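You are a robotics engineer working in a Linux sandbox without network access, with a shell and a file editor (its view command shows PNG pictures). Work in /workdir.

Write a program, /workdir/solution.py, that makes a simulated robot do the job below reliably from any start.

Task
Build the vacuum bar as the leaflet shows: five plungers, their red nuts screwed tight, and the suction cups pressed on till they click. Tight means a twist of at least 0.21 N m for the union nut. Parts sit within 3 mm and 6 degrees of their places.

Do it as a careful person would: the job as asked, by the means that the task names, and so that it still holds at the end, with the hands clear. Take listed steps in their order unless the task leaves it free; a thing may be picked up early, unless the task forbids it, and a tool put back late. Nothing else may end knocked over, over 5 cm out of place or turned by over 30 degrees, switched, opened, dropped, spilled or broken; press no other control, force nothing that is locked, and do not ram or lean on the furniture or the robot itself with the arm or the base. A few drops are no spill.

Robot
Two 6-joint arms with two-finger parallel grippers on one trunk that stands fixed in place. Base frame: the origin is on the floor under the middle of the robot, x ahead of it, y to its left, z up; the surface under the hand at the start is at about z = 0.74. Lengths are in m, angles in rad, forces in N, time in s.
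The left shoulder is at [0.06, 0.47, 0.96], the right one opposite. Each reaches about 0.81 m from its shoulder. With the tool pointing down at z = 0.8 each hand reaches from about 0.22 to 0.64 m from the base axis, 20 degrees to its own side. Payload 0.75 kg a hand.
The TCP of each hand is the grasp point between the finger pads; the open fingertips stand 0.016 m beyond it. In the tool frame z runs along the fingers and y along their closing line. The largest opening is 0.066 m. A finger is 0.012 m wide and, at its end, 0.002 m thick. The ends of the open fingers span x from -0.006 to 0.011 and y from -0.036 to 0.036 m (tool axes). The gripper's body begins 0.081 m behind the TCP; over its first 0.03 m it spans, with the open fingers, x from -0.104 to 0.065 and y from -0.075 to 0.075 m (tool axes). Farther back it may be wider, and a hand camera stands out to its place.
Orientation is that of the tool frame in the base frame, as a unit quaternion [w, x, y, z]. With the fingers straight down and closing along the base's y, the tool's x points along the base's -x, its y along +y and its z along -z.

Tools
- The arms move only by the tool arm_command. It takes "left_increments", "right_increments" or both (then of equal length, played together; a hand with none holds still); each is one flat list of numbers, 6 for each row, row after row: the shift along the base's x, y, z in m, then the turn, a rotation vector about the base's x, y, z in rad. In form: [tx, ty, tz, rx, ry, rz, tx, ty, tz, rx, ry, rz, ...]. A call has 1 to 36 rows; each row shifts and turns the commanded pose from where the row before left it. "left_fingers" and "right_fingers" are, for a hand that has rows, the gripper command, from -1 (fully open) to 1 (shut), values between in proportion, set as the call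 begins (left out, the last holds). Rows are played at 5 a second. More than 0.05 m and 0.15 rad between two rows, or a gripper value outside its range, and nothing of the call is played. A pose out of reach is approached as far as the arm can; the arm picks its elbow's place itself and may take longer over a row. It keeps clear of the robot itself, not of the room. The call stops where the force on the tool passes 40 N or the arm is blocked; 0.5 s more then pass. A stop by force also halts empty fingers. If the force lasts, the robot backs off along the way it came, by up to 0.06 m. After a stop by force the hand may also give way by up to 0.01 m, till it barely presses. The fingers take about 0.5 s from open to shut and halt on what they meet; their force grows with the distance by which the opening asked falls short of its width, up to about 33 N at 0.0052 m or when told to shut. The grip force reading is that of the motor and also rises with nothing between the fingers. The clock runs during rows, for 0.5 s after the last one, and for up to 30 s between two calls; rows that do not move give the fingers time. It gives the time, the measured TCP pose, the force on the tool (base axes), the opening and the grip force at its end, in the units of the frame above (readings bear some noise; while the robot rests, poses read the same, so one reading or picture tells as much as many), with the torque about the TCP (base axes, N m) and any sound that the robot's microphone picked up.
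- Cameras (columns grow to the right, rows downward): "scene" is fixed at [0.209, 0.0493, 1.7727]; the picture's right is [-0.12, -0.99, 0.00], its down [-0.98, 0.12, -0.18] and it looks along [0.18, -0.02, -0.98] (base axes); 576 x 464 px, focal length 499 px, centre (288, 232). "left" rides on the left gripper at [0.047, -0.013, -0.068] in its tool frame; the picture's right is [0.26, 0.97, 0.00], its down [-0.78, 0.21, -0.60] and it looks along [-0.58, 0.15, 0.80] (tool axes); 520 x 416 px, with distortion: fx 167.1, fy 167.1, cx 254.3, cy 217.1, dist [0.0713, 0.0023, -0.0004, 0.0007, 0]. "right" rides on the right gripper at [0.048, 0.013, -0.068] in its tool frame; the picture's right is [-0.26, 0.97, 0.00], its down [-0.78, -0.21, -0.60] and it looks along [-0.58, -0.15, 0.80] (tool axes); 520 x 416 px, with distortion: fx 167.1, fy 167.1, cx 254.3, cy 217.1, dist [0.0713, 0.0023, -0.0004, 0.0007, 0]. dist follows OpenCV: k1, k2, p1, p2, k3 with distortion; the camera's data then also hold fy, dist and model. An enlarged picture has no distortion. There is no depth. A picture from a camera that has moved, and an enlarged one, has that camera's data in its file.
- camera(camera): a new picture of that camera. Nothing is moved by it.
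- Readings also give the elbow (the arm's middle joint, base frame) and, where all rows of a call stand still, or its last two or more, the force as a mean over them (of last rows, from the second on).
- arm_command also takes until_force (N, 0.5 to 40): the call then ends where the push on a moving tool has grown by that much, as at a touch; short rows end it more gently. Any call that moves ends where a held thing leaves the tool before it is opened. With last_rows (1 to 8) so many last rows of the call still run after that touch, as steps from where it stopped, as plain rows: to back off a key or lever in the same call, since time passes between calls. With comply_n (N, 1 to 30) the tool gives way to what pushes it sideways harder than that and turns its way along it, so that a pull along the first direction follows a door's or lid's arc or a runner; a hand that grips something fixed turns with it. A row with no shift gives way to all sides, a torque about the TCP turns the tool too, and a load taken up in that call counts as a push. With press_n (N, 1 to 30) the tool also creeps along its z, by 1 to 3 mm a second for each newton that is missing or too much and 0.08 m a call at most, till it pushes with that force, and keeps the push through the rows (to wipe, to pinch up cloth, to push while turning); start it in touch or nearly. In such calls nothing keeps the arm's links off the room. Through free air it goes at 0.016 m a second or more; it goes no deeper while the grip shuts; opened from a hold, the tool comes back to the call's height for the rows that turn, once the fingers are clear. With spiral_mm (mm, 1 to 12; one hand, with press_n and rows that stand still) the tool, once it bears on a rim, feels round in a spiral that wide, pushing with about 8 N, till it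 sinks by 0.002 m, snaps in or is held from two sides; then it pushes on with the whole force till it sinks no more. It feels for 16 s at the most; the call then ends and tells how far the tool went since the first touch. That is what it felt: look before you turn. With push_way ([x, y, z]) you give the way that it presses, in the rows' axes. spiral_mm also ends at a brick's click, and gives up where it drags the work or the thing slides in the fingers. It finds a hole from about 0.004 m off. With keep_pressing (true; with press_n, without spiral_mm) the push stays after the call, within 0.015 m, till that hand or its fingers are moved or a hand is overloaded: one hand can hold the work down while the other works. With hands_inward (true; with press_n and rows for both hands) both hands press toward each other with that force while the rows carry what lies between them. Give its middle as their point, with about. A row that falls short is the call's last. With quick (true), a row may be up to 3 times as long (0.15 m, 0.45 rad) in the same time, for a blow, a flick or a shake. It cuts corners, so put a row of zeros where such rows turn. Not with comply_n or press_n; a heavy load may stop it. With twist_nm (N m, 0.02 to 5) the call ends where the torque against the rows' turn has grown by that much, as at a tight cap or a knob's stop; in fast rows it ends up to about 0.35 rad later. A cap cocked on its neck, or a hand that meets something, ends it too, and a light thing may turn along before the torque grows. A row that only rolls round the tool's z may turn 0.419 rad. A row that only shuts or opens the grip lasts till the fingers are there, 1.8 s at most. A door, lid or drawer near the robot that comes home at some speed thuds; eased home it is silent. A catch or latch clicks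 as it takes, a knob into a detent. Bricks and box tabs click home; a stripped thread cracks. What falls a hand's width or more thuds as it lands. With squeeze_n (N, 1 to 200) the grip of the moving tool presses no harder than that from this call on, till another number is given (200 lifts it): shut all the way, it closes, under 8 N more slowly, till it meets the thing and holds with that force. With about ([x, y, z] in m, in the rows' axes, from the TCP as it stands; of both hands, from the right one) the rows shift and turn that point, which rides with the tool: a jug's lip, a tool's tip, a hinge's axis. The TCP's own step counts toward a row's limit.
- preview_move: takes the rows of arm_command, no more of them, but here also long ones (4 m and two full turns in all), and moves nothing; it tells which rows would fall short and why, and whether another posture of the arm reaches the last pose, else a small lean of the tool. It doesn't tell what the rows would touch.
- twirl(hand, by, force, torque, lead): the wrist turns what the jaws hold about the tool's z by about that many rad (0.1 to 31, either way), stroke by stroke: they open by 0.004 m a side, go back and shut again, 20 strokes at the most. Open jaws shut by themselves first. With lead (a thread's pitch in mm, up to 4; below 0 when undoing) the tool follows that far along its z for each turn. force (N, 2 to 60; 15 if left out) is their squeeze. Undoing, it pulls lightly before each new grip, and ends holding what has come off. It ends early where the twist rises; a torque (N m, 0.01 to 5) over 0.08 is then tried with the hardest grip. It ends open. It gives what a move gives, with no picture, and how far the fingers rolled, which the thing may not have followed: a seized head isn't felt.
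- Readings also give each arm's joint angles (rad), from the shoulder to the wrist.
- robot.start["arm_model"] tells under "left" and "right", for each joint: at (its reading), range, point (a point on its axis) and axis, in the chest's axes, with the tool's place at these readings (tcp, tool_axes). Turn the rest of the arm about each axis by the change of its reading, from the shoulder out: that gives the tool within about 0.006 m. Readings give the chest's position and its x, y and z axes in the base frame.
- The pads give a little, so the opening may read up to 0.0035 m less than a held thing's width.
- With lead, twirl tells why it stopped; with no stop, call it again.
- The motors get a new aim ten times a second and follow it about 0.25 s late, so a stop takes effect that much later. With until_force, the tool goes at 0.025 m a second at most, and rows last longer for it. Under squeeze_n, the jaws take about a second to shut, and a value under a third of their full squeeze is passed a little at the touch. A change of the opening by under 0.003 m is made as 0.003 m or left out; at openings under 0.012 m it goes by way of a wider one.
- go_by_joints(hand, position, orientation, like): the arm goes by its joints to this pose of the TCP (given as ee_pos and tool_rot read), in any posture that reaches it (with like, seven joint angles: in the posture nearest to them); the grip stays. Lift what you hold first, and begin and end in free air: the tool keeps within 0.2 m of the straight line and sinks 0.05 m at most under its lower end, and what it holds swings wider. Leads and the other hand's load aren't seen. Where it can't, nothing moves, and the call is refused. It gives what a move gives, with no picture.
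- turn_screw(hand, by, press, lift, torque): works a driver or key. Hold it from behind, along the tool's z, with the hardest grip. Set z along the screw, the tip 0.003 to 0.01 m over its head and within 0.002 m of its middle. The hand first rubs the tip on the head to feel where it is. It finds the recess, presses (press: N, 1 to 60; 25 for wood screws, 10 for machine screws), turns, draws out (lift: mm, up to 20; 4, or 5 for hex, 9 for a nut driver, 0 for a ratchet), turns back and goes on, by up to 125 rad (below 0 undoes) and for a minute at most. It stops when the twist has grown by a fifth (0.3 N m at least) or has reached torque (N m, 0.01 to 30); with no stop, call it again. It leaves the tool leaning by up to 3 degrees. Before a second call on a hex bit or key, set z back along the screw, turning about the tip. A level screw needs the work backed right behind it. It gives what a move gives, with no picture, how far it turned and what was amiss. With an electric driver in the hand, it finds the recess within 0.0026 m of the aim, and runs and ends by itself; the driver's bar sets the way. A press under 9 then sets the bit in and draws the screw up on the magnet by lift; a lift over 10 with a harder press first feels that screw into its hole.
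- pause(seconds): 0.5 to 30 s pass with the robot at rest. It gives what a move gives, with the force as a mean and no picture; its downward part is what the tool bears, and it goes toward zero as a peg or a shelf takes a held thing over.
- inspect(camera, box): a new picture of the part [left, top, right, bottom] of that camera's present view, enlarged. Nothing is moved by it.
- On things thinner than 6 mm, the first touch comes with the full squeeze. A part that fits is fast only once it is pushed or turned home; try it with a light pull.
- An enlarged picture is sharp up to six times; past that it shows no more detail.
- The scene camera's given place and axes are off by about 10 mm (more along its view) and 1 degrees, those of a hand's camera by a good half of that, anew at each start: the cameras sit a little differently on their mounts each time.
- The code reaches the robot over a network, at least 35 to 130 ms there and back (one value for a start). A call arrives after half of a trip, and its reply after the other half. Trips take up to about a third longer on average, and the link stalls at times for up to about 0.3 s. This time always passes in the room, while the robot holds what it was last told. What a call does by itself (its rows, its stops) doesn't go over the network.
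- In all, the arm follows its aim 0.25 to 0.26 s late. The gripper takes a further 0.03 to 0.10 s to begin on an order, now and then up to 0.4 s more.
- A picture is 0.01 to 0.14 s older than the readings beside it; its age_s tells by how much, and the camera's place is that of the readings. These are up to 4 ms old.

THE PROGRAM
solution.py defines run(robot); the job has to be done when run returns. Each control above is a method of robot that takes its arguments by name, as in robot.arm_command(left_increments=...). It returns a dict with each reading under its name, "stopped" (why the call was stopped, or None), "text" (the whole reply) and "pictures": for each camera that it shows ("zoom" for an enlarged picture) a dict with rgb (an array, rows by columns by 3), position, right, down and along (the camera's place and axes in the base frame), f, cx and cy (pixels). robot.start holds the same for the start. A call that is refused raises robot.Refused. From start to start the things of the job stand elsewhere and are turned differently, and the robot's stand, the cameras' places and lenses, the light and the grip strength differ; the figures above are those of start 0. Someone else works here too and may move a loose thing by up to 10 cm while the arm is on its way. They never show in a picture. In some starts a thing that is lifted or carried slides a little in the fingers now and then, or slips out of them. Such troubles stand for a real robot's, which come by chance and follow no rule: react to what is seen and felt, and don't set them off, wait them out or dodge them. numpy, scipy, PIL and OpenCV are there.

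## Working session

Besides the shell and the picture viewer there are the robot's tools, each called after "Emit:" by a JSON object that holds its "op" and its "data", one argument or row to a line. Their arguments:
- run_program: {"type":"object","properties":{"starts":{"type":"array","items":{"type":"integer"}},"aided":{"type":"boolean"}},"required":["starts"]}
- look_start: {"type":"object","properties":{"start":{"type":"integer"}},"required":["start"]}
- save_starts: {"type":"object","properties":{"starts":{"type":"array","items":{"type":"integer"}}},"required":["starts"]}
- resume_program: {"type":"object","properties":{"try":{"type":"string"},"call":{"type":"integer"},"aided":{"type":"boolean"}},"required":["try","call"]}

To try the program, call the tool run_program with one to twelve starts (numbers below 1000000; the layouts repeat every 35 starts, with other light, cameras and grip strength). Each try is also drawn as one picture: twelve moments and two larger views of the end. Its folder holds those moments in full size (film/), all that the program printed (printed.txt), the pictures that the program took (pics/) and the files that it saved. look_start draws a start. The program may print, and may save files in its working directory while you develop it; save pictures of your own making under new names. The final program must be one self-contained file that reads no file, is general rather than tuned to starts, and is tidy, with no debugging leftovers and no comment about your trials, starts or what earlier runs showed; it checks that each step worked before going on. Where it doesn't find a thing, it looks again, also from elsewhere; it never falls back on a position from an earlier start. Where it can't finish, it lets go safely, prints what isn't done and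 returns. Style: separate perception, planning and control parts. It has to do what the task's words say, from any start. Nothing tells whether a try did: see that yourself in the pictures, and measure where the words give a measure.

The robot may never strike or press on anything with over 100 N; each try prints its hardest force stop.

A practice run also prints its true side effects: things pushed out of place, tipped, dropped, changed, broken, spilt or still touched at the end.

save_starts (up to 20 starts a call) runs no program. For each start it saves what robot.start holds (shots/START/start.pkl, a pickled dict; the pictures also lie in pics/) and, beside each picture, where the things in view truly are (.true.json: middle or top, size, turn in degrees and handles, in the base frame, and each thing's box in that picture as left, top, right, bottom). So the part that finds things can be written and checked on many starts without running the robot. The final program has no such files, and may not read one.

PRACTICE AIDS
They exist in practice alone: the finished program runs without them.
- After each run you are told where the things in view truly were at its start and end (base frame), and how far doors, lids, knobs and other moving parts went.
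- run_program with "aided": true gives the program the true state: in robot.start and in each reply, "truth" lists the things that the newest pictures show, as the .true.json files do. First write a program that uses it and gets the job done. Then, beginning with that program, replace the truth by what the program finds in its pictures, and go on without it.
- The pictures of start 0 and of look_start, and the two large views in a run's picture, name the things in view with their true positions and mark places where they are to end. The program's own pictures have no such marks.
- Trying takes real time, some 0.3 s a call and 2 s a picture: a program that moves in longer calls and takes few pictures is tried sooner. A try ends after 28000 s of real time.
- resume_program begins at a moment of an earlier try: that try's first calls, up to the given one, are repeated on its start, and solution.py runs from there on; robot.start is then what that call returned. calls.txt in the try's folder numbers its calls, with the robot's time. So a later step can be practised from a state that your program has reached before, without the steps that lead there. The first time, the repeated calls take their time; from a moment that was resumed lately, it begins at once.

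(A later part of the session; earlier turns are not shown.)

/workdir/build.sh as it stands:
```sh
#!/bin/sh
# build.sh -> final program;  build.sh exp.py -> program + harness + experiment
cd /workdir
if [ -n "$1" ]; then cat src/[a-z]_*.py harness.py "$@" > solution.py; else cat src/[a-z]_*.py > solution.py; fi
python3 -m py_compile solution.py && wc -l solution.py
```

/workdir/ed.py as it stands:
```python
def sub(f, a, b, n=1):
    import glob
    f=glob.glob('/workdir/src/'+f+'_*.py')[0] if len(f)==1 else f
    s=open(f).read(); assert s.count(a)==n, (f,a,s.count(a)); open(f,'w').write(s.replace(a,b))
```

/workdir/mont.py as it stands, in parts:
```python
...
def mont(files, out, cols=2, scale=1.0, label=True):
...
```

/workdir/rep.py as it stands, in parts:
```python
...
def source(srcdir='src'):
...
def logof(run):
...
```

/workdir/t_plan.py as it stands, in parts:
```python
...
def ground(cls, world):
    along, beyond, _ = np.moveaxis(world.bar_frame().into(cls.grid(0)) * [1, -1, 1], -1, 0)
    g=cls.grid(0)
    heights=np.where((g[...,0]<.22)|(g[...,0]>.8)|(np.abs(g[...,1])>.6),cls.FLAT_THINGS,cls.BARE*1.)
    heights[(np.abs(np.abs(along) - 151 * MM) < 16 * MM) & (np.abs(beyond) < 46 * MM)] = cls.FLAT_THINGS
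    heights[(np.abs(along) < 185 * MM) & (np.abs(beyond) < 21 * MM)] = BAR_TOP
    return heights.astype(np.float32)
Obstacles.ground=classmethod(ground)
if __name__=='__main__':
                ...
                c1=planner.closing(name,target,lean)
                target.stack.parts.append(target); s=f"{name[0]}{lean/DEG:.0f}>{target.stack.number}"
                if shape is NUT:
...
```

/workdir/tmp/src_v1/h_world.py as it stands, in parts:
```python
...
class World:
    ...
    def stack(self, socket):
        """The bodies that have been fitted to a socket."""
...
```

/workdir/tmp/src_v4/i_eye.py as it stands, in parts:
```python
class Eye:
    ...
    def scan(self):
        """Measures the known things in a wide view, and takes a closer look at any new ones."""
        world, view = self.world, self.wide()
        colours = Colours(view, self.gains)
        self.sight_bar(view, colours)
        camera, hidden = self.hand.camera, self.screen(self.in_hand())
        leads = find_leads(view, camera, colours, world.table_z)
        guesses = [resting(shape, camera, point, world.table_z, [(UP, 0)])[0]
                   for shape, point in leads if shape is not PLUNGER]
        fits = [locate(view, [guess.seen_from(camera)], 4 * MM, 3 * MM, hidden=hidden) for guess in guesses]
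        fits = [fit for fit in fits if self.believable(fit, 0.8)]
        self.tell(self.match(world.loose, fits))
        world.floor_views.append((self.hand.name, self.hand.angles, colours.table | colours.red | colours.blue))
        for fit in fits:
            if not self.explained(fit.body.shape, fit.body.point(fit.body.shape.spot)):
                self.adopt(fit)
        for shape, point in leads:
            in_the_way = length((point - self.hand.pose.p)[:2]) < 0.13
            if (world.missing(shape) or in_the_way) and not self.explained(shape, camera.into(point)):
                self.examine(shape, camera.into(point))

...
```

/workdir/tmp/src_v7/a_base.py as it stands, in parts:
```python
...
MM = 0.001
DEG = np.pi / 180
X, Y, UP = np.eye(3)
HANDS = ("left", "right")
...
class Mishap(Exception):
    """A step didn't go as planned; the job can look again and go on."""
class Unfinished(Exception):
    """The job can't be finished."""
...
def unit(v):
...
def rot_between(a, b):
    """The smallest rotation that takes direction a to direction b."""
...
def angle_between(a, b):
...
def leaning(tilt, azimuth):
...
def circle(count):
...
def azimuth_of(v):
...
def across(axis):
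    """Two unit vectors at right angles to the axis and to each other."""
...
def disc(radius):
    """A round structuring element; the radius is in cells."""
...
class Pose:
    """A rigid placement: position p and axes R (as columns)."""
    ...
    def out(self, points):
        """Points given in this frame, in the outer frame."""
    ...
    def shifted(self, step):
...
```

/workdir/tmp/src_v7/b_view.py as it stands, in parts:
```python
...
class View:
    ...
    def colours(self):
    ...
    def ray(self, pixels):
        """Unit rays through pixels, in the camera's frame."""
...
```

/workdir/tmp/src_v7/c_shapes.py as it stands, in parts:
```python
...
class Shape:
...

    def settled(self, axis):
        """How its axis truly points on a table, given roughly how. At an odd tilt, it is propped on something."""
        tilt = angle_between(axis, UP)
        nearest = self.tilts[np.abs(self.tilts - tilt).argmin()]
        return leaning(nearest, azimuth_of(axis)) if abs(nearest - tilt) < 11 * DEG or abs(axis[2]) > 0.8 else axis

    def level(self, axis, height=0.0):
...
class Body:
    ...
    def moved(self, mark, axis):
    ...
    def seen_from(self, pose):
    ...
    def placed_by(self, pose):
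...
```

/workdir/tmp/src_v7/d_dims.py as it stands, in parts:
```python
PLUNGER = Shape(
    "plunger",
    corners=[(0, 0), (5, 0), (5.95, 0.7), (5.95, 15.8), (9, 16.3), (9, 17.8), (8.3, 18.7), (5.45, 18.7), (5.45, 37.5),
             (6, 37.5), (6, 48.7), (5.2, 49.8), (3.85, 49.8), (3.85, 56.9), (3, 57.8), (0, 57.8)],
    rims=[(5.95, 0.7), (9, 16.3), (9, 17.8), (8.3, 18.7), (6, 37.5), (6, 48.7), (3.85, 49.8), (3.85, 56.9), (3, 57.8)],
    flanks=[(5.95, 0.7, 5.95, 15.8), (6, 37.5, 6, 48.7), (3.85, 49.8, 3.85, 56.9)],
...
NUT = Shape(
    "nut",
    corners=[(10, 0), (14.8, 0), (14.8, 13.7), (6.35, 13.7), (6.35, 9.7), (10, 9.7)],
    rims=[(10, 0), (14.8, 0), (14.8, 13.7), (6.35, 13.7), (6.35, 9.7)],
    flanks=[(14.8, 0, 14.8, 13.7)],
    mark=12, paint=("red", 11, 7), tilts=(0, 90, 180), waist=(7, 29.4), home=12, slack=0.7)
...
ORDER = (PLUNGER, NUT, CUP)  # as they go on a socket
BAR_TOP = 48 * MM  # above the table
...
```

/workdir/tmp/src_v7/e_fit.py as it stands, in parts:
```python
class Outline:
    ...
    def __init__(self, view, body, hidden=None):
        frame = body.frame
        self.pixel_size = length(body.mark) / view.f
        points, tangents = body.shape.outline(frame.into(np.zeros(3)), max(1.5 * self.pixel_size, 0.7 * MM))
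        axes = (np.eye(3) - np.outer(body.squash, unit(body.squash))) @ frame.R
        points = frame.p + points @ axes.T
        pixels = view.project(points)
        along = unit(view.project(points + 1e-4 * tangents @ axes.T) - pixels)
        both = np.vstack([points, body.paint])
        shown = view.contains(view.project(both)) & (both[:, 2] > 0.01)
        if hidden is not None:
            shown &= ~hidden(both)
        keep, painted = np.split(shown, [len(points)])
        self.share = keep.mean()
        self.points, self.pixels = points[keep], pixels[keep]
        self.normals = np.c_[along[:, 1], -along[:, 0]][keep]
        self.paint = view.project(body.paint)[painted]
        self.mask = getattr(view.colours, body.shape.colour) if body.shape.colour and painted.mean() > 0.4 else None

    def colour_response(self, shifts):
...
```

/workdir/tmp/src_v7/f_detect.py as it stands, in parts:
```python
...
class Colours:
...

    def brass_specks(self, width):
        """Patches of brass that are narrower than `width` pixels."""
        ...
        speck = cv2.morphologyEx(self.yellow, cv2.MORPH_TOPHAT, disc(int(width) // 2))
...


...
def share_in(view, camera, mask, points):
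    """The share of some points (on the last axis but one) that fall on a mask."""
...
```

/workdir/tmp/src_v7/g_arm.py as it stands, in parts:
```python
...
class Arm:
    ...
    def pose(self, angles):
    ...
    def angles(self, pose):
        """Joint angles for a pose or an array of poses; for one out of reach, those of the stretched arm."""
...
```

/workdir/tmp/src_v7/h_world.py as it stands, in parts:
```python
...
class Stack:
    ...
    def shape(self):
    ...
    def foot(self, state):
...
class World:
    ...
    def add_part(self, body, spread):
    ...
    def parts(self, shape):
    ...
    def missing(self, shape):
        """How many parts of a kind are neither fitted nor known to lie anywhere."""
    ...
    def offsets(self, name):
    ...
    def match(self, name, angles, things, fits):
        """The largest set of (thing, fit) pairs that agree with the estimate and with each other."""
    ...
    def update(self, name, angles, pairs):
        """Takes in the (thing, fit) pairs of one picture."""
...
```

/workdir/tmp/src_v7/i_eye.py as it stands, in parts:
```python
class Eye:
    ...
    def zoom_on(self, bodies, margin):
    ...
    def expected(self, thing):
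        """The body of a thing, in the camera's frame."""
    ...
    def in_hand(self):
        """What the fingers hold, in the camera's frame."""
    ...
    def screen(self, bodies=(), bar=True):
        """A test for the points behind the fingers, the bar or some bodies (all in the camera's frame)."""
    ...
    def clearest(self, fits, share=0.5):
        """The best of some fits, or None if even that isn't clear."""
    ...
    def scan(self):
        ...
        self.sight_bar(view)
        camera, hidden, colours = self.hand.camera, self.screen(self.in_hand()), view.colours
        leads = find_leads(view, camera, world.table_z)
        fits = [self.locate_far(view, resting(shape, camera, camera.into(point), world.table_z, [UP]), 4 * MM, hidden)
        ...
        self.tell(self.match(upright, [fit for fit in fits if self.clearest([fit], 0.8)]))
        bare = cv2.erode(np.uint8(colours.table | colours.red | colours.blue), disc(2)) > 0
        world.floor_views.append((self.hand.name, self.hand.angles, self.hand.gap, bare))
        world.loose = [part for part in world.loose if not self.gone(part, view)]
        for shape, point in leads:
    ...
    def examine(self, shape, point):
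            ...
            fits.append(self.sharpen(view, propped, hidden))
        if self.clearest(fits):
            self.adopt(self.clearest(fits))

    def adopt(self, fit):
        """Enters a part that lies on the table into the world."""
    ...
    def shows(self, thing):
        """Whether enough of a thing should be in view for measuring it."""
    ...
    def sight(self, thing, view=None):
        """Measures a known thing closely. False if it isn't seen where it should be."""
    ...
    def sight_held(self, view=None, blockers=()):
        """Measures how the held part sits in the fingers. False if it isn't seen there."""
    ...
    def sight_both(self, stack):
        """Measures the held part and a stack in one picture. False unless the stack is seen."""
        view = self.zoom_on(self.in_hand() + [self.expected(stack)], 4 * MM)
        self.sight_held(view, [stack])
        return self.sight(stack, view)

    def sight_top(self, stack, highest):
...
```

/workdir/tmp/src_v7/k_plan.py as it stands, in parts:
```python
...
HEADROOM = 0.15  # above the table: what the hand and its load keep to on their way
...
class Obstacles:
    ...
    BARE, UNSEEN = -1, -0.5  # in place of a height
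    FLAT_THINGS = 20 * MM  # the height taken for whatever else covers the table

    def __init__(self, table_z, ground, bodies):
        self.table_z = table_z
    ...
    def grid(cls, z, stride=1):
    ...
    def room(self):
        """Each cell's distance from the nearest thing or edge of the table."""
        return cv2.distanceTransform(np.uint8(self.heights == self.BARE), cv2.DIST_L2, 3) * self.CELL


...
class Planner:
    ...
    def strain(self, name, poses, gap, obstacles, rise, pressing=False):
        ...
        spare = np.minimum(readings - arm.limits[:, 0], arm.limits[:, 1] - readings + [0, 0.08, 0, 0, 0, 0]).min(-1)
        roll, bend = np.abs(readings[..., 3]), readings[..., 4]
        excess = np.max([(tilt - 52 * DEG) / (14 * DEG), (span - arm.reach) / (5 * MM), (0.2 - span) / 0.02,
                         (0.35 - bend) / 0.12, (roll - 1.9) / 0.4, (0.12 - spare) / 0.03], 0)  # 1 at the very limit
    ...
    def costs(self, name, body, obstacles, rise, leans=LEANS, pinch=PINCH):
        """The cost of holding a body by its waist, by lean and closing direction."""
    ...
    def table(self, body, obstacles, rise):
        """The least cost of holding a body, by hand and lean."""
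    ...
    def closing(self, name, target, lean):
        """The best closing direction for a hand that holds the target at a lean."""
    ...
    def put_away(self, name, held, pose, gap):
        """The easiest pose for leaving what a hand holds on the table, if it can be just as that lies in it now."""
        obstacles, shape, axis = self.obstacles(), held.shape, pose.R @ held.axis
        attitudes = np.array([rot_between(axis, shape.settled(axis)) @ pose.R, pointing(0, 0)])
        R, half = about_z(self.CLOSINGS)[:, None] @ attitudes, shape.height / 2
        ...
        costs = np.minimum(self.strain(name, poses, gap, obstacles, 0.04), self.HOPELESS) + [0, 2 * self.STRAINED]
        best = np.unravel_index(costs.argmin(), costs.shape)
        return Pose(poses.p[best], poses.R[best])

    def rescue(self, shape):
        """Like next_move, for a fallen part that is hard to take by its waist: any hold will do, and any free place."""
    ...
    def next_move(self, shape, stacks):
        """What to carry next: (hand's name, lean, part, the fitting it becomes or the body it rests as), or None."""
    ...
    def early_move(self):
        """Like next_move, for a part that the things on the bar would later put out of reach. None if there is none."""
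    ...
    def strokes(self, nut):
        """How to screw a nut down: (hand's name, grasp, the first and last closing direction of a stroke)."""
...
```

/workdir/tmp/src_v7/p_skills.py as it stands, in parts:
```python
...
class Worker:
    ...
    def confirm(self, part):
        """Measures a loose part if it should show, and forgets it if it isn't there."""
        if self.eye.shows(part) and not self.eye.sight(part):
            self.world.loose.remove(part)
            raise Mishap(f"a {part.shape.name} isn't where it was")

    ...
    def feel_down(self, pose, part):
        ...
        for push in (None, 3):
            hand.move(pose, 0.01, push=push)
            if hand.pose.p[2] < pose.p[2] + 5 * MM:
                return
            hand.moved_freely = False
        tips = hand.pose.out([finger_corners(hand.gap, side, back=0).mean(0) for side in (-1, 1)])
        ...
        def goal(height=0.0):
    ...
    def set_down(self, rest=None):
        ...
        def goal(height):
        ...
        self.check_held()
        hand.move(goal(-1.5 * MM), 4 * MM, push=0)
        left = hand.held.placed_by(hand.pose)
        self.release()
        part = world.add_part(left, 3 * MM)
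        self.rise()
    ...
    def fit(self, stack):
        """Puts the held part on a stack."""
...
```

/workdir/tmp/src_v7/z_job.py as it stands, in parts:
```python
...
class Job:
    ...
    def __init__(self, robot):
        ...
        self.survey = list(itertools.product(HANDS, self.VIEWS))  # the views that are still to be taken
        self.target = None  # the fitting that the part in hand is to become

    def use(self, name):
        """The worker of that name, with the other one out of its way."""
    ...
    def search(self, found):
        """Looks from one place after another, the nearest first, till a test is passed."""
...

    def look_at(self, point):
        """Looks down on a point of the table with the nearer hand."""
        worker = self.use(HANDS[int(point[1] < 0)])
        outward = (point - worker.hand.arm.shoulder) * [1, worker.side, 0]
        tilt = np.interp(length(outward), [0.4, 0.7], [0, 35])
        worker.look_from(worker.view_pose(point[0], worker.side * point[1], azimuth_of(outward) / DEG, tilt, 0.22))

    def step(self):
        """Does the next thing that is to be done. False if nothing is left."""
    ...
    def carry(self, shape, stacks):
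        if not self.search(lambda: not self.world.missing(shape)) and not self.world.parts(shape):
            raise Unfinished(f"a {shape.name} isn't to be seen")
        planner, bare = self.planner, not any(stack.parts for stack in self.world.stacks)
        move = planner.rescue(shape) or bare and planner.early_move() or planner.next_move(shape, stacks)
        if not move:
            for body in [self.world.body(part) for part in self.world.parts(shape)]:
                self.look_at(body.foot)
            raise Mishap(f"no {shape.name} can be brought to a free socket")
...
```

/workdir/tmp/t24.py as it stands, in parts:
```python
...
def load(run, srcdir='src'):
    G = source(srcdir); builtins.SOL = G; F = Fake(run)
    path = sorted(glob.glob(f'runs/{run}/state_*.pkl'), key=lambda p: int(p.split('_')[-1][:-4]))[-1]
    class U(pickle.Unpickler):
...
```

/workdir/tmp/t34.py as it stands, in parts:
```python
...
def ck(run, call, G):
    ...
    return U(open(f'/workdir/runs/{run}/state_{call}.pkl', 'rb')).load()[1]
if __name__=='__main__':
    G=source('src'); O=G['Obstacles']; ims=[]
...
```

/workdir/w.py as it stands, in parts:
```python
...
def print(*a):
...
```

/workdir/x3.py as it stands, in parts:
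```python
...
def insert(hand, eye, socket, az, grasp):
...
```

View /workdir/tmp/m.png

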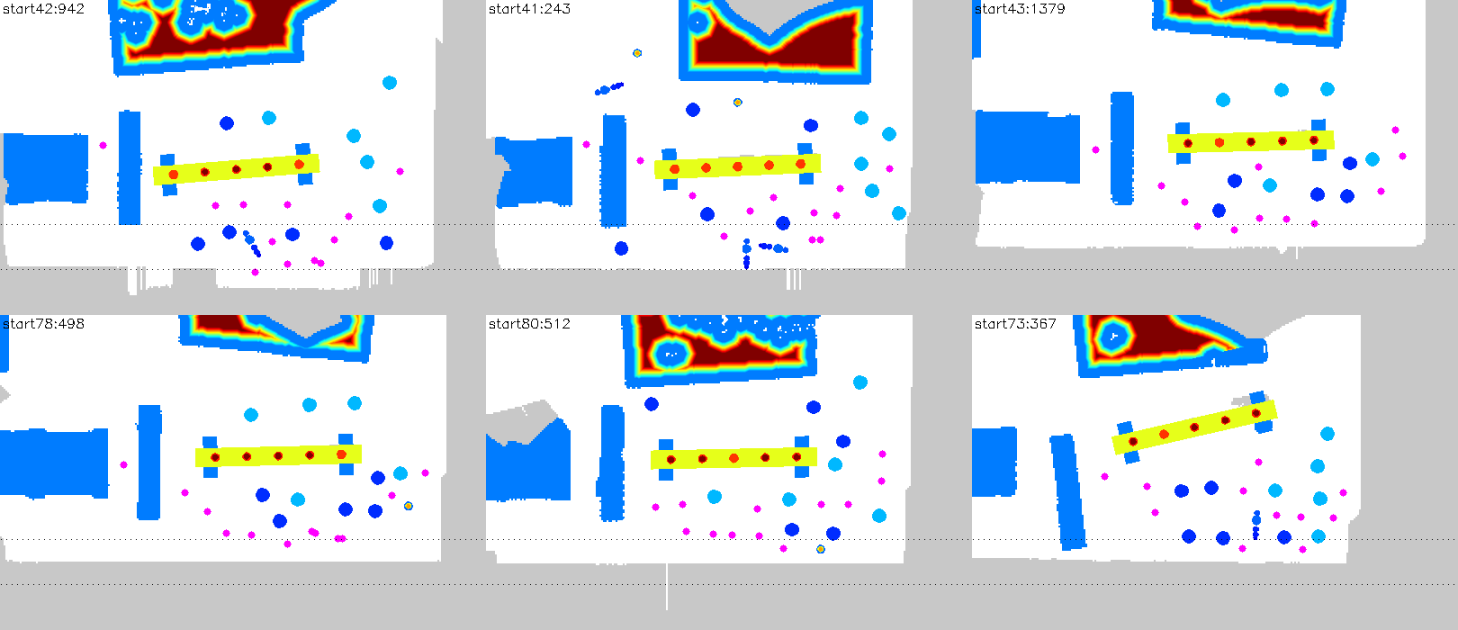

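```bash
cd /workdir && cat > tmp/e30.py <<'EOF'
from ed import sub
# paint hidden from behind
sub('e', '''        self.mask = getattr(view.colours, body.shape.colour) if body.shape.colour and painted.mean() > 0.4 else None
''', '''        tip_hidden = body.shape is PLUNGER and body.axis @ unit(body.mark) > 0.6
        shows_colour = body.shape.colour and painted.mean() > 0.4 and not tip_hidden
        self.mask = getattr(view.colours, body.shape.colour) if shows_colour else None
''')
# bare mask
sub('f', '''    def brass_specks(self, width):''', '''    def bare(self):
        """The table, with the red and blue parts that it surrounds."""
        surrounded = cv2.morphologyEx(np.uint8(self.table), cv2.MORPH_CLOSE, disc(30)) > 0
        return cv2.erode(np.uint8(self.table | surrounded & (self.red | self.blue)), disc(2)) > 0

    def brass_specks(self, width):''')
sub('i', '''        camera, hidden, colours = self.hand.camera, self.screen(self.in_hand()), view.colours
''', '''        camera, hidden = self.hand.camera, self.screen(self.in_hand())
''')
sub('i', '''        bare = cv2.erode(np.uint8(colours.table | colours.red | colours.blue), disc(2)) > 0
        world.floor_views.append((self.hand.name, self.hand.angles, self.hand.gap, bare))
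''', '''        world.floor_views.append((self.hand.name, self.hand.angles, self.hand.gap, view.colours.bare()))
''')
# trunk
sub('k', '''    FLAT_THINGS = 20 * MM  # the height taken for whatever else covers the table
''', '''    FLAT_THINGS = 20 * MM  # the height taken for whatever else covers the table
    TRUNK_FRONT, TRUNK_TOP = 0.162, 0.89  # of the robot's own body, with the margin that its arms keep
''')
sub('k', '''        heights[(np.abs(along) < 185 * MM) & (np.abs(beyond) < 21 * MM)] = BAR_TOP
''', '''        heights[(np.abs(along) < 185 * MM) & (np.abs(beyond) < 21 * MM)] = BAR_TOP
        heights[cls.grid(0)[..., 0] < cls.TRUNK_FRONT] = cls.TRUNK_TOP - world.table_z
''')
sub('k', '''        """Each cell's distance from the nearest thing or edge of the table."""
        return cv2.distanceTransform(np.uint8(self.heights == self.BARE), cv2.DIST_L2, 3) * self.CELL
''', '''        """Each cell's distance from the nearest thing, or from the strip along the table's edge."""
        edge = cv2.dilate(np.uint8(self.heights == self.UNSEEN), disc(25 * MM / self.CELL)) > 0
        return cv2.distanceTransform(np.uint8((self.heights == self.BARE) & ~edge), cv2.DIST_L2, 3) * self.CELL
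''')
# wrist pitch on the way up
sub('k', '''        roll, bend = np.abs(readings[..., 3]), readings[..., 4]
''', '''        aloft = arm.angles(poses.shifted(np.maximum(self.world.table_z + HEADROOM - poses.p[..., 2:], 0) * UP))
        spare = np.minimum(spare, arm.limits[4, 1] - (aloft - self.world.offsets(name))[..., 4])
        roll, bend = np.abs(readings[..., 3]), readings[..., 4]
''')
# resting
sub('c', '''    def settled(self, axis):
        """How its axis truly points on a table, given roughly how. At an odd tilt, it is propped on something."""
        tilt = angle_between(axis, UP)
        nearest = self.tilts[np.abs(self.tilts - tilt).argmin()]
        return leaning(nearest, azimuth_of(axis)) if abs(nearest - tilt) < 11 * DEG or abs(axis[2]) > 0.8 else axis
''', '''    def levelled(self, axis):
        """The nearest way that its axis can point on a bare table."""
        return leaning(self.tilts[np.abs(self.tilts - angle_between(axis, UP)).argmin()], azimuth_of(axis))

    def settled(self, axis):
        """How its axis truly points on a table, given roughly how. At an odd tilt, it is propped on something."""
        levelled = self.levelled(axis)
        return levelled if angle_between(axis, levelled) < 11 * DEG or abs(axis[2]) > 0.8 else axis
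''')
sub('k', 'rot_between(axis, shape.settled(axis))', 'rot_between(axis, shape.levelled(axis))')
sub('k', '''        best = np.unravel_index(costs.argmin(), costs.shape)
        return Pose(poses.p[best], poses.R[best])''', '''        best = np.unravel_index((costs + self.unrest * self.chance.random(costs.shape)).argmin(), costs.shape)
        return Pose(poses.p[best], poses.R[best])''')
sub('p', '''        hand.move(goal(-1.5 * MM), 4 * MM, push=0)
        left =''', '''        hand.move(goal(-1.5 * MM), 4 * MM, push=0)
        if hand.pose.p[2] > goal(8 * MM).p[2]:
            raise Mishap(f"a {hand.held.shape.name} couldn't be brought down to the table")
        left =''')
# confirm
sub('p', '''        if self.eye.shows(part) and not self.eye.sight(part):
            self.world.loose.remove(part)
            raise''', '''        if part in self.world.loose and self.eye.shows(part) and not self.eye.sight(part):
            self.world.loose.remove(part)
        if part not in self.world.loose:
            raise''')
sub('p', '''            hand.move(pose, 0.01, push=push)
            if hand.pose.p[2] < pose.p[2] + 5 * MM:
                return
''', '''            in_reach = hand.move(pose, 0.01, push=push)
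            if hand.pose.p[2] < pose.p[2] + 5 * MM:
                return
            if not in_reach:
                raise Mishap(f"a {part.shape.name} is out of reach")
''')
# neighbours
sub('i', '''        """Measures the held part and a stack in one picture. False unless the stack is seen."""
        view = self.zoom_on(self.in_hand() + [self.expected(stack)], 4 * MM)
        self.sight_held(view, [stack])
        return self.sight(stack, view)
''', '''        """Measures the held part and a stack; for a hidden socket, its neighbours too. False if no stack is seen."""
        view = self.zoom_on(self.in_hand() + [self.expected(stack)], 4 * MM)
        self.sight_held(view, [stack])
        seen = self.sight(stack, view)
        if not stack.parts and not (seen and self.shows(stack)):
            others = sorted(self.world.stacks, key=lambda other: abs(other.number - stack.number))[1:]
            for other in list(filter(self.shows, others))[:2]:
                seen |= self.sight(other)
        return seen
''')
# search economy
sub('z', '''        if not self.search(lambda: not self.world.missing(shape)) and not self.world.parts(shape):
            raise Unfinished(f"a {shape.name} isn't to be seen")
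        planner, bare = self.planner, not any(stack.parts for stack in self.world.stacks)
        move = planner.rescue(shape) or bare and planner.early_move() or planner.next_move(shape, stacks)
        if not move:
            for body in [self.world.body(part) for part in self.world.parts(shape)]:
''', '''        world, planner = self.world, self.planner
        self.search(lambda: world.parts(shape) and world.missing(shape) <= self.lost[shape])
        self.lost[shape] = world.missing(shape)
        if not world.parts(shape):
            raise Unfinished(f"a {shape.name} isn't to be seen")
        bare = not any(stack.parts for stack in world.stacks)
        move = planner.rescue(shape) or bare and planner.early_move() or planner.next_move(shape, stacks)
        if not move:
            for body in [world.body(part) for part in world.parts(shape)]:
''')
sub('z', '''        self.target = None  # the fitting that the part in hand is to become
''', '''        self.target = None  # the fitting that the part in hand is to become
        self.lost = dict.fromkeys(ORDER, 0)  # how many parts the last search didn't find; they are sought again last
''')
EOF
./py tmp/e30.py && ./build.sh && ./py lint.py 2>&1 | grep -v "unused local\|attr?" | head; awk 'length>120{print FILENAME": "FNR}' src/*.py
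```

```text
2454 solution.py
never used run
```

```bash
cd /workdir && cat > tmp/t35.py <<'EOF'
from rep import *
import mont, time
G=source('src'); ims=[]
for run,calls in (('022_start42',None),('022_start80',None)):
    L,pics=logof(run)
    wide=[i for i,(n,k,r) in enumerate(L) if n=='camera' and i in pics]
    for i in (wide[3],wide[4],wide[14],wide[22],wide[30],wide[40]):
        h=L[i][1]['camera']; p=dict(L[i][2]['pictures'][h]); p['rgb']=cv2.imread(pics[i])[...,::-1]
        g=G['white_balance'](G['View'](L[0][2]['pictures'][h]))
        v=G['View'](p,g); t=time.time(); b=v.colours.bare(); dt=time.time()-t
        im=p['rgb'][...,::-1].copy(); im[~b]=im[~b]*.5+np.array([128,0,128])*.9; ims.append(im)
print(dt); mont.mont(ims,'tmp/m.png',4,.7)
EOF
./py tmp/t35.py
```

```text
0.02906513214111328
```

View /workdir/tmp/m.png

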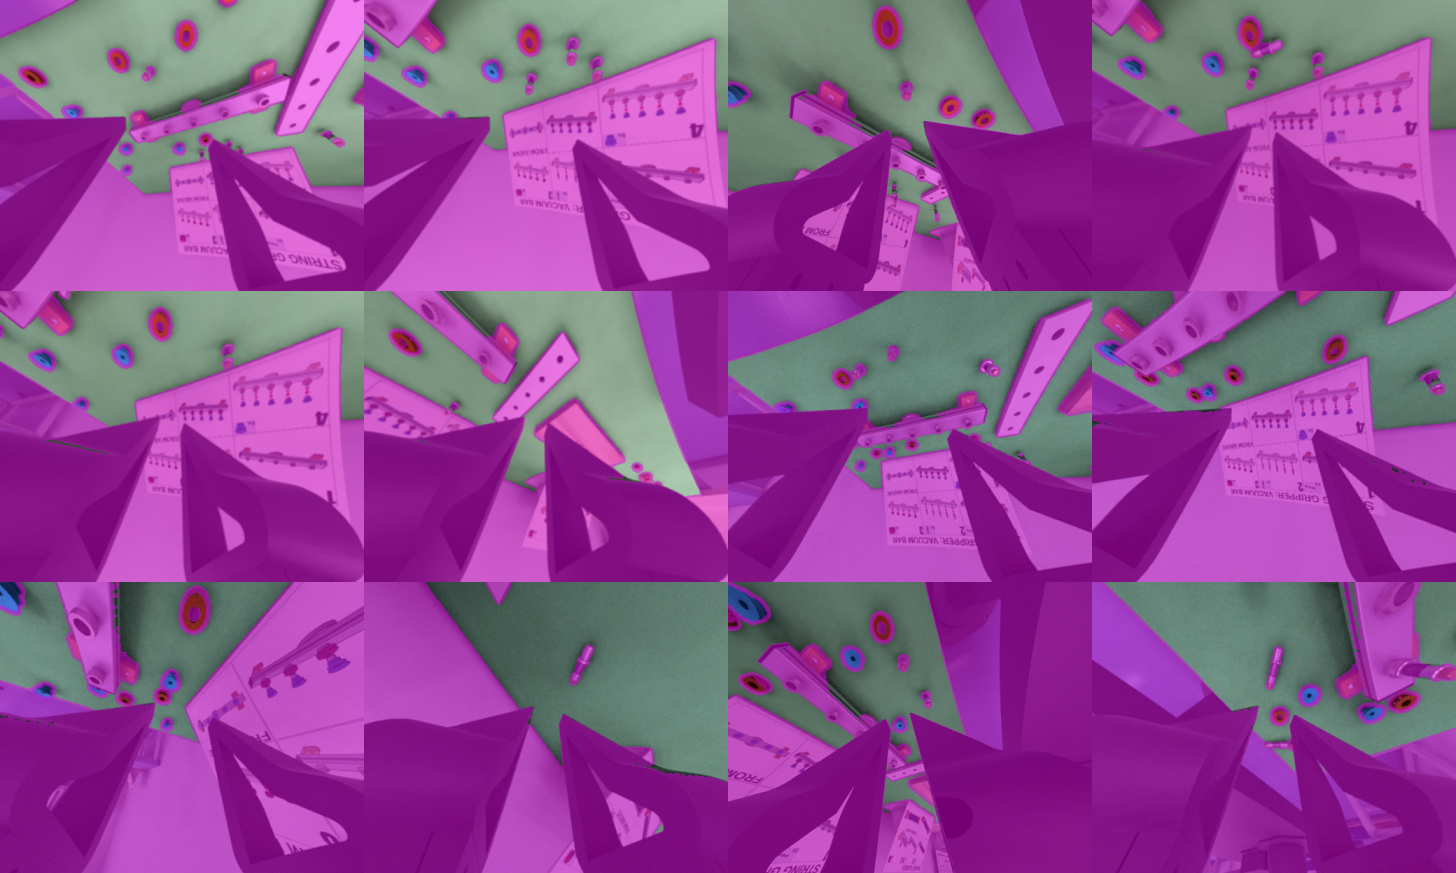

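```bash
cd /workdir && cat > tmp/t36.py <<'EOF'
__import__('sys').path.insert(0,'tmp')
from t34 import *
import time, glob, hashlib
G=source('src'); globals().update({k:G[k] for k in ('PLUNGER','NUT','CUP','ORDER','Fitting','DEG','Mishap','lean_of','disc','HANDS','Body')})
def remask(run,job):
    L,pics=logof(run); new={}
    gains={h:G['white_balance'](G['View'](L[0][2]['pictures'][h])) for h in HANDS}
    todo={hashlib.md5(v[3].tobytes()).digest() for v in job.world.floor_views}
    for i,(n,k,r) in enumerate(L):
        if n=='camera' and i in pics and k['camera']!='scene' and todo-set(new):
            h=k['camera']; p=dict(r['pictures'][h]); p['rgb']=cv2.imread(pics[i])[...,::-1]; c=G['View'](p,gains[h]).colours
            new[hashlib.md5((cv2.erode(np.uint8(c.table|c.red|c.blue),disc(2))>0).tobytes()).digest()]=c.bare()
    job.world.floor_views=[(*v[:3],new.get(hashlib.md5(v[3].tobytes()).digest(),v[3])) for v in job.world.floor_views]
    job.planner.mapped=None
    return len(todo-set(new))
def simulate(job,shapes=ORDER):
    world,planner=job.world,job.planner; out=[]; planner.unrest=0
    for p in world.loose: p.snags=[]
    try:
      for shape in shapes:
        for k in range(16):
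            stacks=[s for s in world.stacks if s.wanted is shape]
            if not stacks or not world.parts(shape): break
            move=planner.rescue(shape) or not any(s.parts for s in world.stacks) and planner.early_move() or planner.next_move(shape,stacks)
            if not move: out.append('NONE'); break
            name,lean,part,target=move
            hold=planner.hold(name,part,lean); body=world.body(part); world.loose.remove(part)
            if target is None:
                pose=hold.pose(body); held=body.seen_from(pose); end=planner.put_away(name,held,pose,.028); b=held.placed_by(end)
                world.add_part(b,.001); s=f'{name[0]}R>({b.foot[0]:.2f},{b.foot[1]:.2f})'
            elif isinstance(target,Fitting):
                planner.closing(name,target,lean); target.stack.parts.append(target); s=f"{name[0]}{lean/DEG:.0f}>{target.stack.number}"
                if shape is NUT:
                    nm,g,cl=planner.strokes(target); s+=f'[{(cl[0]-cl[-1])/DEG:.0f}]'
            else:
                world.add_part(target,.001); s=f'{name[0]}{lean/DEG:.0f}>T{"L" if target.lying else ""}{target.shape.name[0]}({target.foot[0]:.2f},{target.foot[1]:.2f})'
            out.append(s)
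        out.append('|')
    except Mishap as e: out.append('MISHAP '+str(e))
    return ' '.join(out)
if __name__=='__main__':
  for a in sys.argv[1:]:
    run,call=a.split(':'); calls=sorted(int(f.split('_')[-1][:-4]) for f in glob.glob(f'runs/{run}/state_*.pkl'))
    call=calls[0] if call=='0' else min(calls,key=lambda c:abs(c-int(call)))
    job=ck(run,call,G); bad=remask(run,job)
    print(run[9:],call,bad,''.join('L' if job.world.body(p).lying else 'p' for p in job.world.parts(PLUNGER)),simulate(job,ORDER if call==calls[0] else [PLUNGER]),flush=True)
EOF
(./py tmp/t36.py 022_start{41,42,43,45,46,47}:0 > tmp/o1 2>&1 & ./py tmp/t36.py 022_start{49,51,73,76,78,80}:0 > tmp/o2 2>&1; wait); cat tmp/o1 tmp/o2 | cut -c1-260
```

```text
41 78 0 pppp l0>3 l5>4 l20>1 l20>2 | l10>1[150] l0>2[330] l0>3[335] l-5>4[330] | r10>1 r0>Tc(0.30,0.00) l0>3 r25>2 r0>Tc(0.30,0.00) l0>4 |
42 56 0 ppppp r5>0 l0>4 l0>2 l5>3 l15>1 | r5>0[330] l5>1[330] l0>2[330] l0>3[330] l0>4[335] | r5>0 r20>1 r0>Tc(0.30,0.00) l0>4 r30>2 l20>3 |
43 68 0 ppppp l15>2 l30>1 l5>3 r15>0 l0>4 | r20>2[115] r10>1[150] l5>3[330] r0>0[330] l0>4[330] | r15>1 r0>0 l5>4 l20>3 r30>2 |
45 73 0 ppppp r30>Tc(0.32,0.14) l20>1 r10>0 l5>2 l0>3 l0>4 | r25>1[115] r10>0[160] l5>4[335] l10>3[330] l20>2[330] | r20>1 r10>0 l0>4 l10>3 r35>2 |
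46 60 0 ppppp l15>2 l0>3 r5>0 l10>4 l30>1 | l0>4[335] r15>0[335] l35>1[145] l25>3[330] r30>2[330] | r10>1 r25>2 l0>4 l35>3 r0>0 |
47 62 0 ppppp l30>Tc(0.33,-0.14) l10>3 r25>1 r0>0 l0>4 l30>2 | r15>2[125] l10>3[150] r5>1[330] l0>4[330] r0>0[335] | r15>2 r30>3 r5>1 l25>4 r0>0 |
49 72 0 ppppLp l15>0 l0>3 l5>2 l0>1 l5>4 | l15>0[170] l0>1[330] l0>4[330] l0>2[335] l-5>3[330] | l35>0 l0>4 l20>1 r10>Tc(0.34,0.00) l0>3 l40>2 |
51 67 0 ppppp l40>Tn(0.34,-0.16) l20>2 l25>1 r25>0 l0>4 l15>3 | r15>1[140] l15>2[135] r0>0[335] l5>3[330] l0>4[330] | r15>1 r25>2 r0>0 l5>3 r5>Tc(0.33,0.00) l0>4 |
73 61 0 ppLLp l-95>TLp(0.42,0.04) l-50>0 l-50>1 l10>2 l0>4 l0>3 | r40>0[65] l20>1[75] l10>2[165] l0>3[330] l0>4[330] | r40>0 l30>1 l20>2 r0>Tc(0.34,0.00) l0>4 l10>3 |
76 73 0 pppp l0>3 l5>4 l20>1 l20>2 | l10>1[155] l0>2[330] l0>3[335] l-5>4[330] | r10>1 r0>Tc(0.28,-0.05) l0>3 r25>2 r0>Tc(0.29,0.00) l0>4 |
78 68 0 ppppp l15>2 l30>1 l5>3 r15>0 l0>4 | r20>2[125] r10>1[145] l5>3[330] r0>0[330] l0>4[330] | r15>1 r0>0 l5>4 l20>3 r30>2 |
80 70 0 ppppp l30>Tn(0.38,-0.11) r30>Tc(0.31,0.13) l20>1 r10>0 l5>2 l0>3 l0>4 | r25>1[115] r10>0[160] l25>2[330] l5>4[330] l15>3[330] | r20>1 r10>0 l0>4 l10>3 r35>2 |
```

```bash
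cd /workdir && cat > tmp/t37.py <<'EOF'
# adoptions that match no true part
from rep import *
import re, glob
for run in sorted(glob.glob('runs/%s_start*'%sys.argv[1])):
    L,_=logof(run[5:]); n=0
    for line in open(run+'/out.txt'):
        m=re.match(r'\[(\d+)\].*adopt.*Body\((\w+),\[([^\]]*)\],\[([^\]]*)\]\) ([\d.]+)',line)
        if not m: continue
        i=int(m[1]); foot=np.array(m[3].split(),float)/1000; ax=np.array(m[4].split(),float)/57.3; n+=1
        c=foot+ax*{'plunger':.029,'nut':.007,'cup':.012}[m[2]]
        T=[t for j in range(max(i-8,0),i+1) for t in (L[j][2].get('truth') or []) if m[2] in t['name'] and 'holder' not in t['name']]
        d=min([(np.linalg.norm(np.array(t['centre'])[:2]-c[:2]),t['tilt']) for t in T],default=(9,0)); tilt=np.degrees(np.arccos(np.clip(ax[2],-1,1)))
        if d[0]>.025 or abs(tilt-d[1])>10: print(run[9:],i,m[2],c.round(3).tolist(),'tilt %.0f'%tilt,m[5],'nearest %.3f tilt %.0f'%d)
    print(run[9:],n,'adoptions')
EOF
./py tmp/t37.py 022
```

```text
start41 297 plunger [0.782, -0.084, 0.75] tilt 82 0.47 nearest 0.266 tilt 0
start41 26 adoptions
start42 21 adoptions
start43 20 adoptions
start45 24 adoptions
start46 24 adoptions
start47 21 adoptions
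start49 52 plunger [0.784, 0.366, 0.749] tilt 96 0.45 nearest 0.172 tilt 0
start49 20 adoptions
start51 19 adoptions
start73 15 plunger [0.658, 0.469, 0.769] tilt 0 0.54 nearest 0.044 tilt 0
start73 16 plunger [0.493, 0.525, 0.769] tilt 0 0.62 nearest 0.043 tilt 0
start73 17 plunger [0.441, 0.364, 0.748] tilt 96 0.59 nearest 0.028 tilt 96
start73 19 adoptions
start76 23 adoptions
start78 20 adoptions
start80 23 adoptions
```

```bash
cd /workdir && ./py mont.py tmp/m.png 4 1 $(ls runs/022_start41/fit_0297_* | tail -4) $(ls runs/022_start49/fit_0052_* | tail -4); for s in 41 49; do grep -h adopt runs/022_start$s/out.txt | grep plunger | awk '{print $NF}' | tr '\n' ' '; done; echo; grep -h adopt runs/022_start*/out.txt | grep plunger | awk '{print $NF}' | sort -n | uniq -c | tr '\n' ';' | sed 's/  */ /g'
```

```text
0.58 0.57 0.62 0.60 0.61 0.64 0.66 0.62 0.45 0.55 0.55 0.47 0.62 0.65 0.56 0.57 0.59 0.61 0.59 0.57 0.45 0.63 0.58 0.57 0.57 0.67 
 2 0.45; 5 0.46; 3 0.47; 2 0.48; 4 0.49; 5 0.50; 8 0.51; 4 0.52; 10 0.53; 5 0.54; 4 0.55; 8 0.56; 18 0.57; 11 0.58; 10 0.59; 4 0.60; 6 0.61; 13 0.62; 3 0.63; 3 0.64; 5 0.65; 3 0.66; 1 0.67; 1 0.69;
```

View /workdir/tmp/m.png

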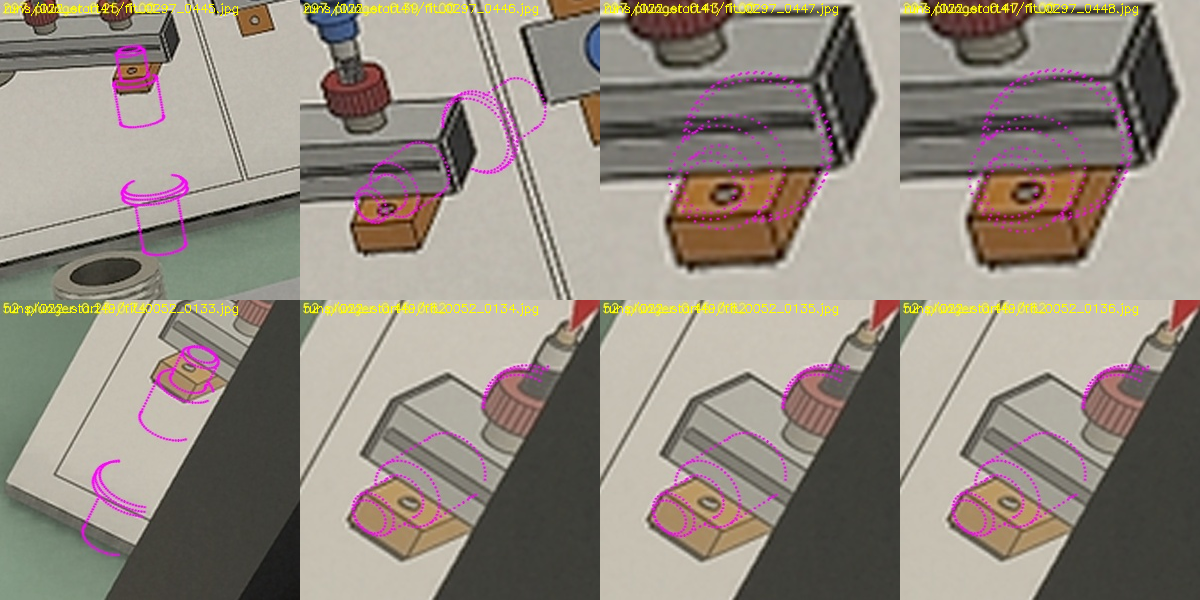

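```bash
cd /workdir && sed -n 64,120p src/f_detect.py
```

```text
def share_in(view, camera, mask, points):
    """The share of some points (on the last axis but one) that fall on a mask."""
    seen = camera.into(points)
    pixels = view.project(seen)
    columns, rows = np.moveaxis(np.clip(np.round(pixels), 0, view.size - 1).astype(int), -1, 0)
    return np.mean(mask[rows, columns] & view.contains(pixels, 0) & (seen[..., 2] > 0.01), -1)


def find_leads(view, camera, table_z):
    """Where there seem to be parts on the table: (shape, a point in it)."""
    colours, ring = view.colours, circle(16) * 32 * MM
    brass = colours.brass_specks(view.f * 18 * MM / (camera.p[2] - table_z))
    leads = []
    for shape, mask, widths in ((NUT, colours.red, (20, 62)), (CUP, colours.blue, (20, 68)), (PLUNGER, brass, (4, 16))):
        for point in spots(view, camera, mask, table_z + shape.spot, *np.multiply(widths, MM)):
            if share_in(view, camera, colours.table, point * [1, 1, 0] + table_z * UP + ring) > 0.2:
                leads.append((shape, point))
    return leads


def find_bar(view, camera, levels):
    """Finds the bar roughly, by its orange feet and grey top, on a table at any of some levels.

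    Returns (x, y, yaw, level), or None if it doesn't show.
    """
    colours = view.colours
    tabs = (BAR_TABS[:, None] + np.array([[0, 0, 0], [9, 0, 0], [-9, 0, 0], [0, 7, 0], [0, -7, 0]]) * MM)
    top = np.array([[x, y, BAR_TOP / MM] for x in range(-170, 171, 17) for y in (-14, 14)]) * MM
    yaws = np.arange(0, 360, 1.0) * DEG
    turns = np.array([about_z(yaw) for yaw in yaws])
    best = 0.8, None
    oranges = [spot for level in levels for spot in spots(view, camera, colours.orange, level + 8 * MM, 0.015, 0.045)]
    for spot, tab in itertools.product(oranges, BAR_TABS[:2]):
        middles = spot - turns @ tab
        feet, band = (np.einsum("nij,pj->npi", turns, points.reshape(-1, 3)) + middles[:, None]
                      for points in (tabs, top))
        score = (share_in(view, camera, colours.orange, feet) + share_in(view, camera, colours.grey, band)
                 - 3 * share_in(view, camera, colours.table, band))
        score = np.convolve(np.r_[score[-1], score, score[0]], [0.25, 0.5, 0.25], "valid")
        if score.max() > best[0]:
            x, y, level = middles[score.argmax()]
            best = score.max(), np.array([x, y, yaws[score.argmax()] % np.pi, level])
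    return best[1]


def resting(shape, camera, ray, table_z, axes):
    """The bodies (camera's frame) on the table, one for each axis, whose coloured spot lies on a ray."""
    points = [on_level(camera, unit(ray), table_z + shape.level(axis, shape.spot)) for axis in axes]
    return [Body(shape, point - shape.spot * axis, axis).seen_from(camera) for point, axis in zip(points, axes)]
```

```bash
cd /workdir && cat > tmp/e31.py <<'EOF'
from ed import sub
sub('f', '''def find_leads(view, camera, table_z):''', '''def table_beside(view, body):
    """The share of the points just outside a body (camera's frame) at which the table shows."""
    shape = body.shape
    around = (shape.radius + 4 * MM) * circle(8) @ np.r_[across(unit(body.mark)), [np.zeros(3)]]
    points = np.vstack([body.point(height) + around for height in (0, shape.height / 2, shape.height)])
    return share_in(view, Pose(np.zeros(3), np.eye(3)), view.colours.table, points)


def find_leads(view, camera, table_z):''')
sub('i', '''        if self.clearest(fits):
            self.adopt(self.clearest(fits))
''', '''        fit = self.clearest(fits)
        if fit and (fit.score > self.SURE or table_beside(view, fit.body) > 0.15):
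            self.adopt(fit)
''')
sub('z', '''    def look_at(self, point):
        """Looks down on a point of the table with the nearer hand."""
        worker = self.use(HANDS[int(point[1] < 0)])
''', '''    def look_at(self, part):
        """Looks down on a loose part with the nearer hand."""
        point = self.world.body(part).foot
        worker = self.use(HANDS[int(point[1] < 0)])
''')
sub('z', '''azimuth_of(outward) / DEG, tilt, 0.22))
''', '''azimuth_of(outward) / DEG, tilt, 0.22))
        worker.confirm(part)
''')
sub('z', '''            for body in [world.body(part) for part in world.parts(shape)]:
                self.look_at(body.foot)
''', '''            for part in world.parts(shape):
                self.look_at(part)
''')
EOF
./py tmp/e31.py && cat tmp/t23.py | head -40
```

```text
# re-run examine (current src) on the zooms that a logged scan took: t23.py RUN firstcall lastcall
from rep import *
from snap import *
import mont, time
G = source('src'); DEG, MM = G['DEG'], G['MM']; ims = []
run, a, b = sys.argv[1], int(sys.argv[2]), int(sys.argv[3]); F = Fake(run)
for d in pickle.load(open(f'tmp/snap_{run}.pkl', 'rb')):
    if d['kind'] != 'scan' or not a <= d['call'] <= b: continue
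    R = Serve(F); job, k, _ = revive(G, R, d); R.i = d['call'] + 1; wide = k.eye.wide(); cam = k.hand.camera
    zooms = []
    for i in range(R.i + 1, len(F.L)):
        if F.L[i][0] != 'inspect': break
        zooms.append(i)
    for s, p in G['find_leads'](wide, cam, job.world.table_z):
        q = cam.into(p); px = k.eye.lens.project(q)
        if k.eye.explained(s, q): continue
        z = [i for i in zooms if np.linalg.norm(np.reshape(F.L[i][1]['box'], (2, 2)).mean(0) - px) < 12]
        if not z: continue
        R.i = z[-1]; FITS = []; k.eye.adopt = lambda f: None
        c = k.eye.clearest; k.eye.clearest = lambda fits, *a: (FITS.__setitem__(slice(None), fits), c(fits, *a))[1]; t = time.time(); k.eye.examine(s, q); del k.eye.clearest
        T = [t for t in truth(F, R.i) if s.name in t['name'] and np.linalg.norm(np.subtract(t['centre'], p)[:2]) < 0.045]
        print(R.i, s.name, p * 1000, ['%.0f' % np.degrees(np.arccos((cam.R @ f.body.axis)[2])) for f in FITS[-1:] if f], ['%.2f/%.2f' % (f.score, f.share) if f else '-' for f in FITS], 'TRUE %s tilt %s' % (T[0]['centre'], T[0].get('tilt')) if T else '', '%.1fs' % (time.time() - t))
```

```bash
cd /workdir && ./py - <<'EOF'
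from ed import sub
sub('f','circle(8) @ np.r_[across(unit(body.mark)), [np.zeros(3)]]','circle(8)[:, :2] @ across(unit(body.mark))')
EOF
cat > tmp/t38.py <<'EOF'
from rep import *
import re, glob
G=source('src'); S={s.name:s for s in G['ORDER']}; out=[]
for run in sorted(glob.glob('runs/022_start*')):
    L,pics=logof(run[5:])
    for line in open(run+'/out.txt'):
        m=re.match(r'\[(\d+)\] (\w).*adopt.*Body\((\w+),\[([^\]]*)\],\[([^\]]*)\]\) ([\d.]+)',line)
        if not m or float(m[6])>.55: continue
        i=int(m[1]); h={'l':'left','r':'right'}[m[2]]; foot=np.array(m[4].split(),float)/1000; ax=np.array(m[5].split(),float)/57.3
        p=dict(L[i][2]['pictures']['zoom']); p['rgb']=cv2.imread(pics[i])[...,::-1]
        v=G['View'](p,G['white_balance'](G['View'](L[0][2]['pictures'][h])))
        b=G['Body'](S[m[3]],foot,ax).seen_from(v.read_pose); sp=b.point(b.shape.spot); ray=v.ray(v.size/2.)
        if 100<L[i][1]['box'][0]+50 and L[i][1]['box'][2]<520 and L[i][1]['box'][1]>0: b=b.moved(b.mark+ray*np.linalg.norm(sp)-sp,b.axis)
        f=G['locate'](v,[b],.01,.01,.05)
        out.append((round(float(G['table_beside'](v,f.body if f else b)),2),run[14:],i,m[3][0],m[6],round(f.score,2) if f else 0))
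print(len(out)); print(*sorted(out)[:14],sep='\n')
EOF
./py tmp/t38.py
```

```text
52
(0.0, '41', 297, 'p', '0.47', 0.27)
(0.0, '49', 52, 'p', '0.45', 0.3)
(0.29, '46', 408, 'p', '0.51', 0.04)
(0.42, '51', 110, 'p', '0.53', 0.18)
(0.42, '78', 56, 'n', '0.55', 0.13)
(0.5, '42', 1478, 'p', '0.46', 0.46)
(0.58, '41', 180, 'p', '0.45', 0.44)
(0.58, '76', 17, 'p', '0.49', 0.49)
(0.62, '41', 285, 'p', '0.55', 0.38)
(0.62, '42', 16, 'p', '0.50', 0.5)
(0.67, '46', 130, 'p', '0.52', 0.51)
(0.67, '51', 17, 'p', '0.46', 0.46)
(0.67, '51', 18, 'p', '0.52', 0.52)
(0.67, '78', 15, 'p', '0.47', 0.47)
```

```bash
cd /workdir && (./py tmp/t36.py 022_start41:177 022_start41:243 022_start41:335 022_start42:199 022_start42:376 022_start43:183 022_start45:255 022_start45:336 022_start46:169 > tmp/o1 2>&1 & ./py tmp/t36.py 022_start46:245 022_start47:206 022_start47:286 022_start49:201 022_start51:201 022_start76:214 022_start78:296 022_start80:264 022_start73:241 > tmp/o2 2>&1; wait); cat tmp/o1 tmp/o2 | cut -c1-260
```

```text
41 177 0 ppLL l95>TLp(0.26,0.13) r-50>0 l20>1 l20>2 l-50>4 |
41 243 0 ppLLL l110>TLp(0.27,-0.07) r-50>2 l20>1 r-105>TLp(0.40,-0.16) l-50>4 l-50>3 l25>0 |
41 335 0 pLL r-90>TLp(0.33,0.09) l-50>4 l20>1 NONE |
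42 199 0 pppLL r5>0 l5>2 r-95>TLp(0.40,-0.16) l-50>4 l15>1 r-100>TLp(0.40,-0.16) l-50>3 |
42 376 0 ppLL r-95>TLp(0.46,-0.22) r-50>0 l0>2 l5>3 l-50>4 |
43 183 0 ppLL r95>TLp(0.50,-0.25) l5>3 l0>4 r-50>1 r105>TLp(0.50,-0.25) r-50>0 |
45 255 0 pLp l0>3 l0>4 l145>TLp(0.36,0.21) r-50>0 |
45 336 0  |
46 169 0 ppLL l0>3 l-95>TLp(0.33,0.22) l-50>4 l30>1 l130>TLp(0.33,0.16) l-50>2 |
46 245 0 pLLL l-90>TLp(0.28,0.06) l0>3 r-95>TLp(0.34,-0.24) l-50>4 r-50>0 l130>TLp(0.33,0.16) l-50>2 |
47 206 0 ppLL l-75>TLp(0.40,0.12) r-50>2 r5>1 r-50>0 l0>4 |
47 286 0 pLLL l0>4 r-95>TLp(0.47,-0.35) r-50>3 l-75>TLp(0.41,0.11) r-50>0 r-100>TLp(0.45,-0.35) r-50>1 |
49 201 0 pLLL l0>1 l-100>TLp(0.32,0.05) l-50>4 l115>TLp(0.32,0.05) l-50>2 NONE |
51 201 0 pLpL l-80>TLp(0.43,-0.08) r-50>1 l20>2 r-50>0 l0>4 |
76 214 0 ppLL l0>2 r-105>TLp(0.40,-0.16) l-50>4 l20>1 l100>TLp(0.26,0.13) r-50>0 |
78 296 0 pp l5>3 r0>0 |
80 264 0 pppL r-95>TLp(0.47,-0.20) r-50>0 l5>2 l0>3 l0>4 |
73 241 0 LpL l-95>TLp(0.45,0.37) l-50>2 l0>3 l-95>TLp(0.45,0.37) l-50>4 |
```

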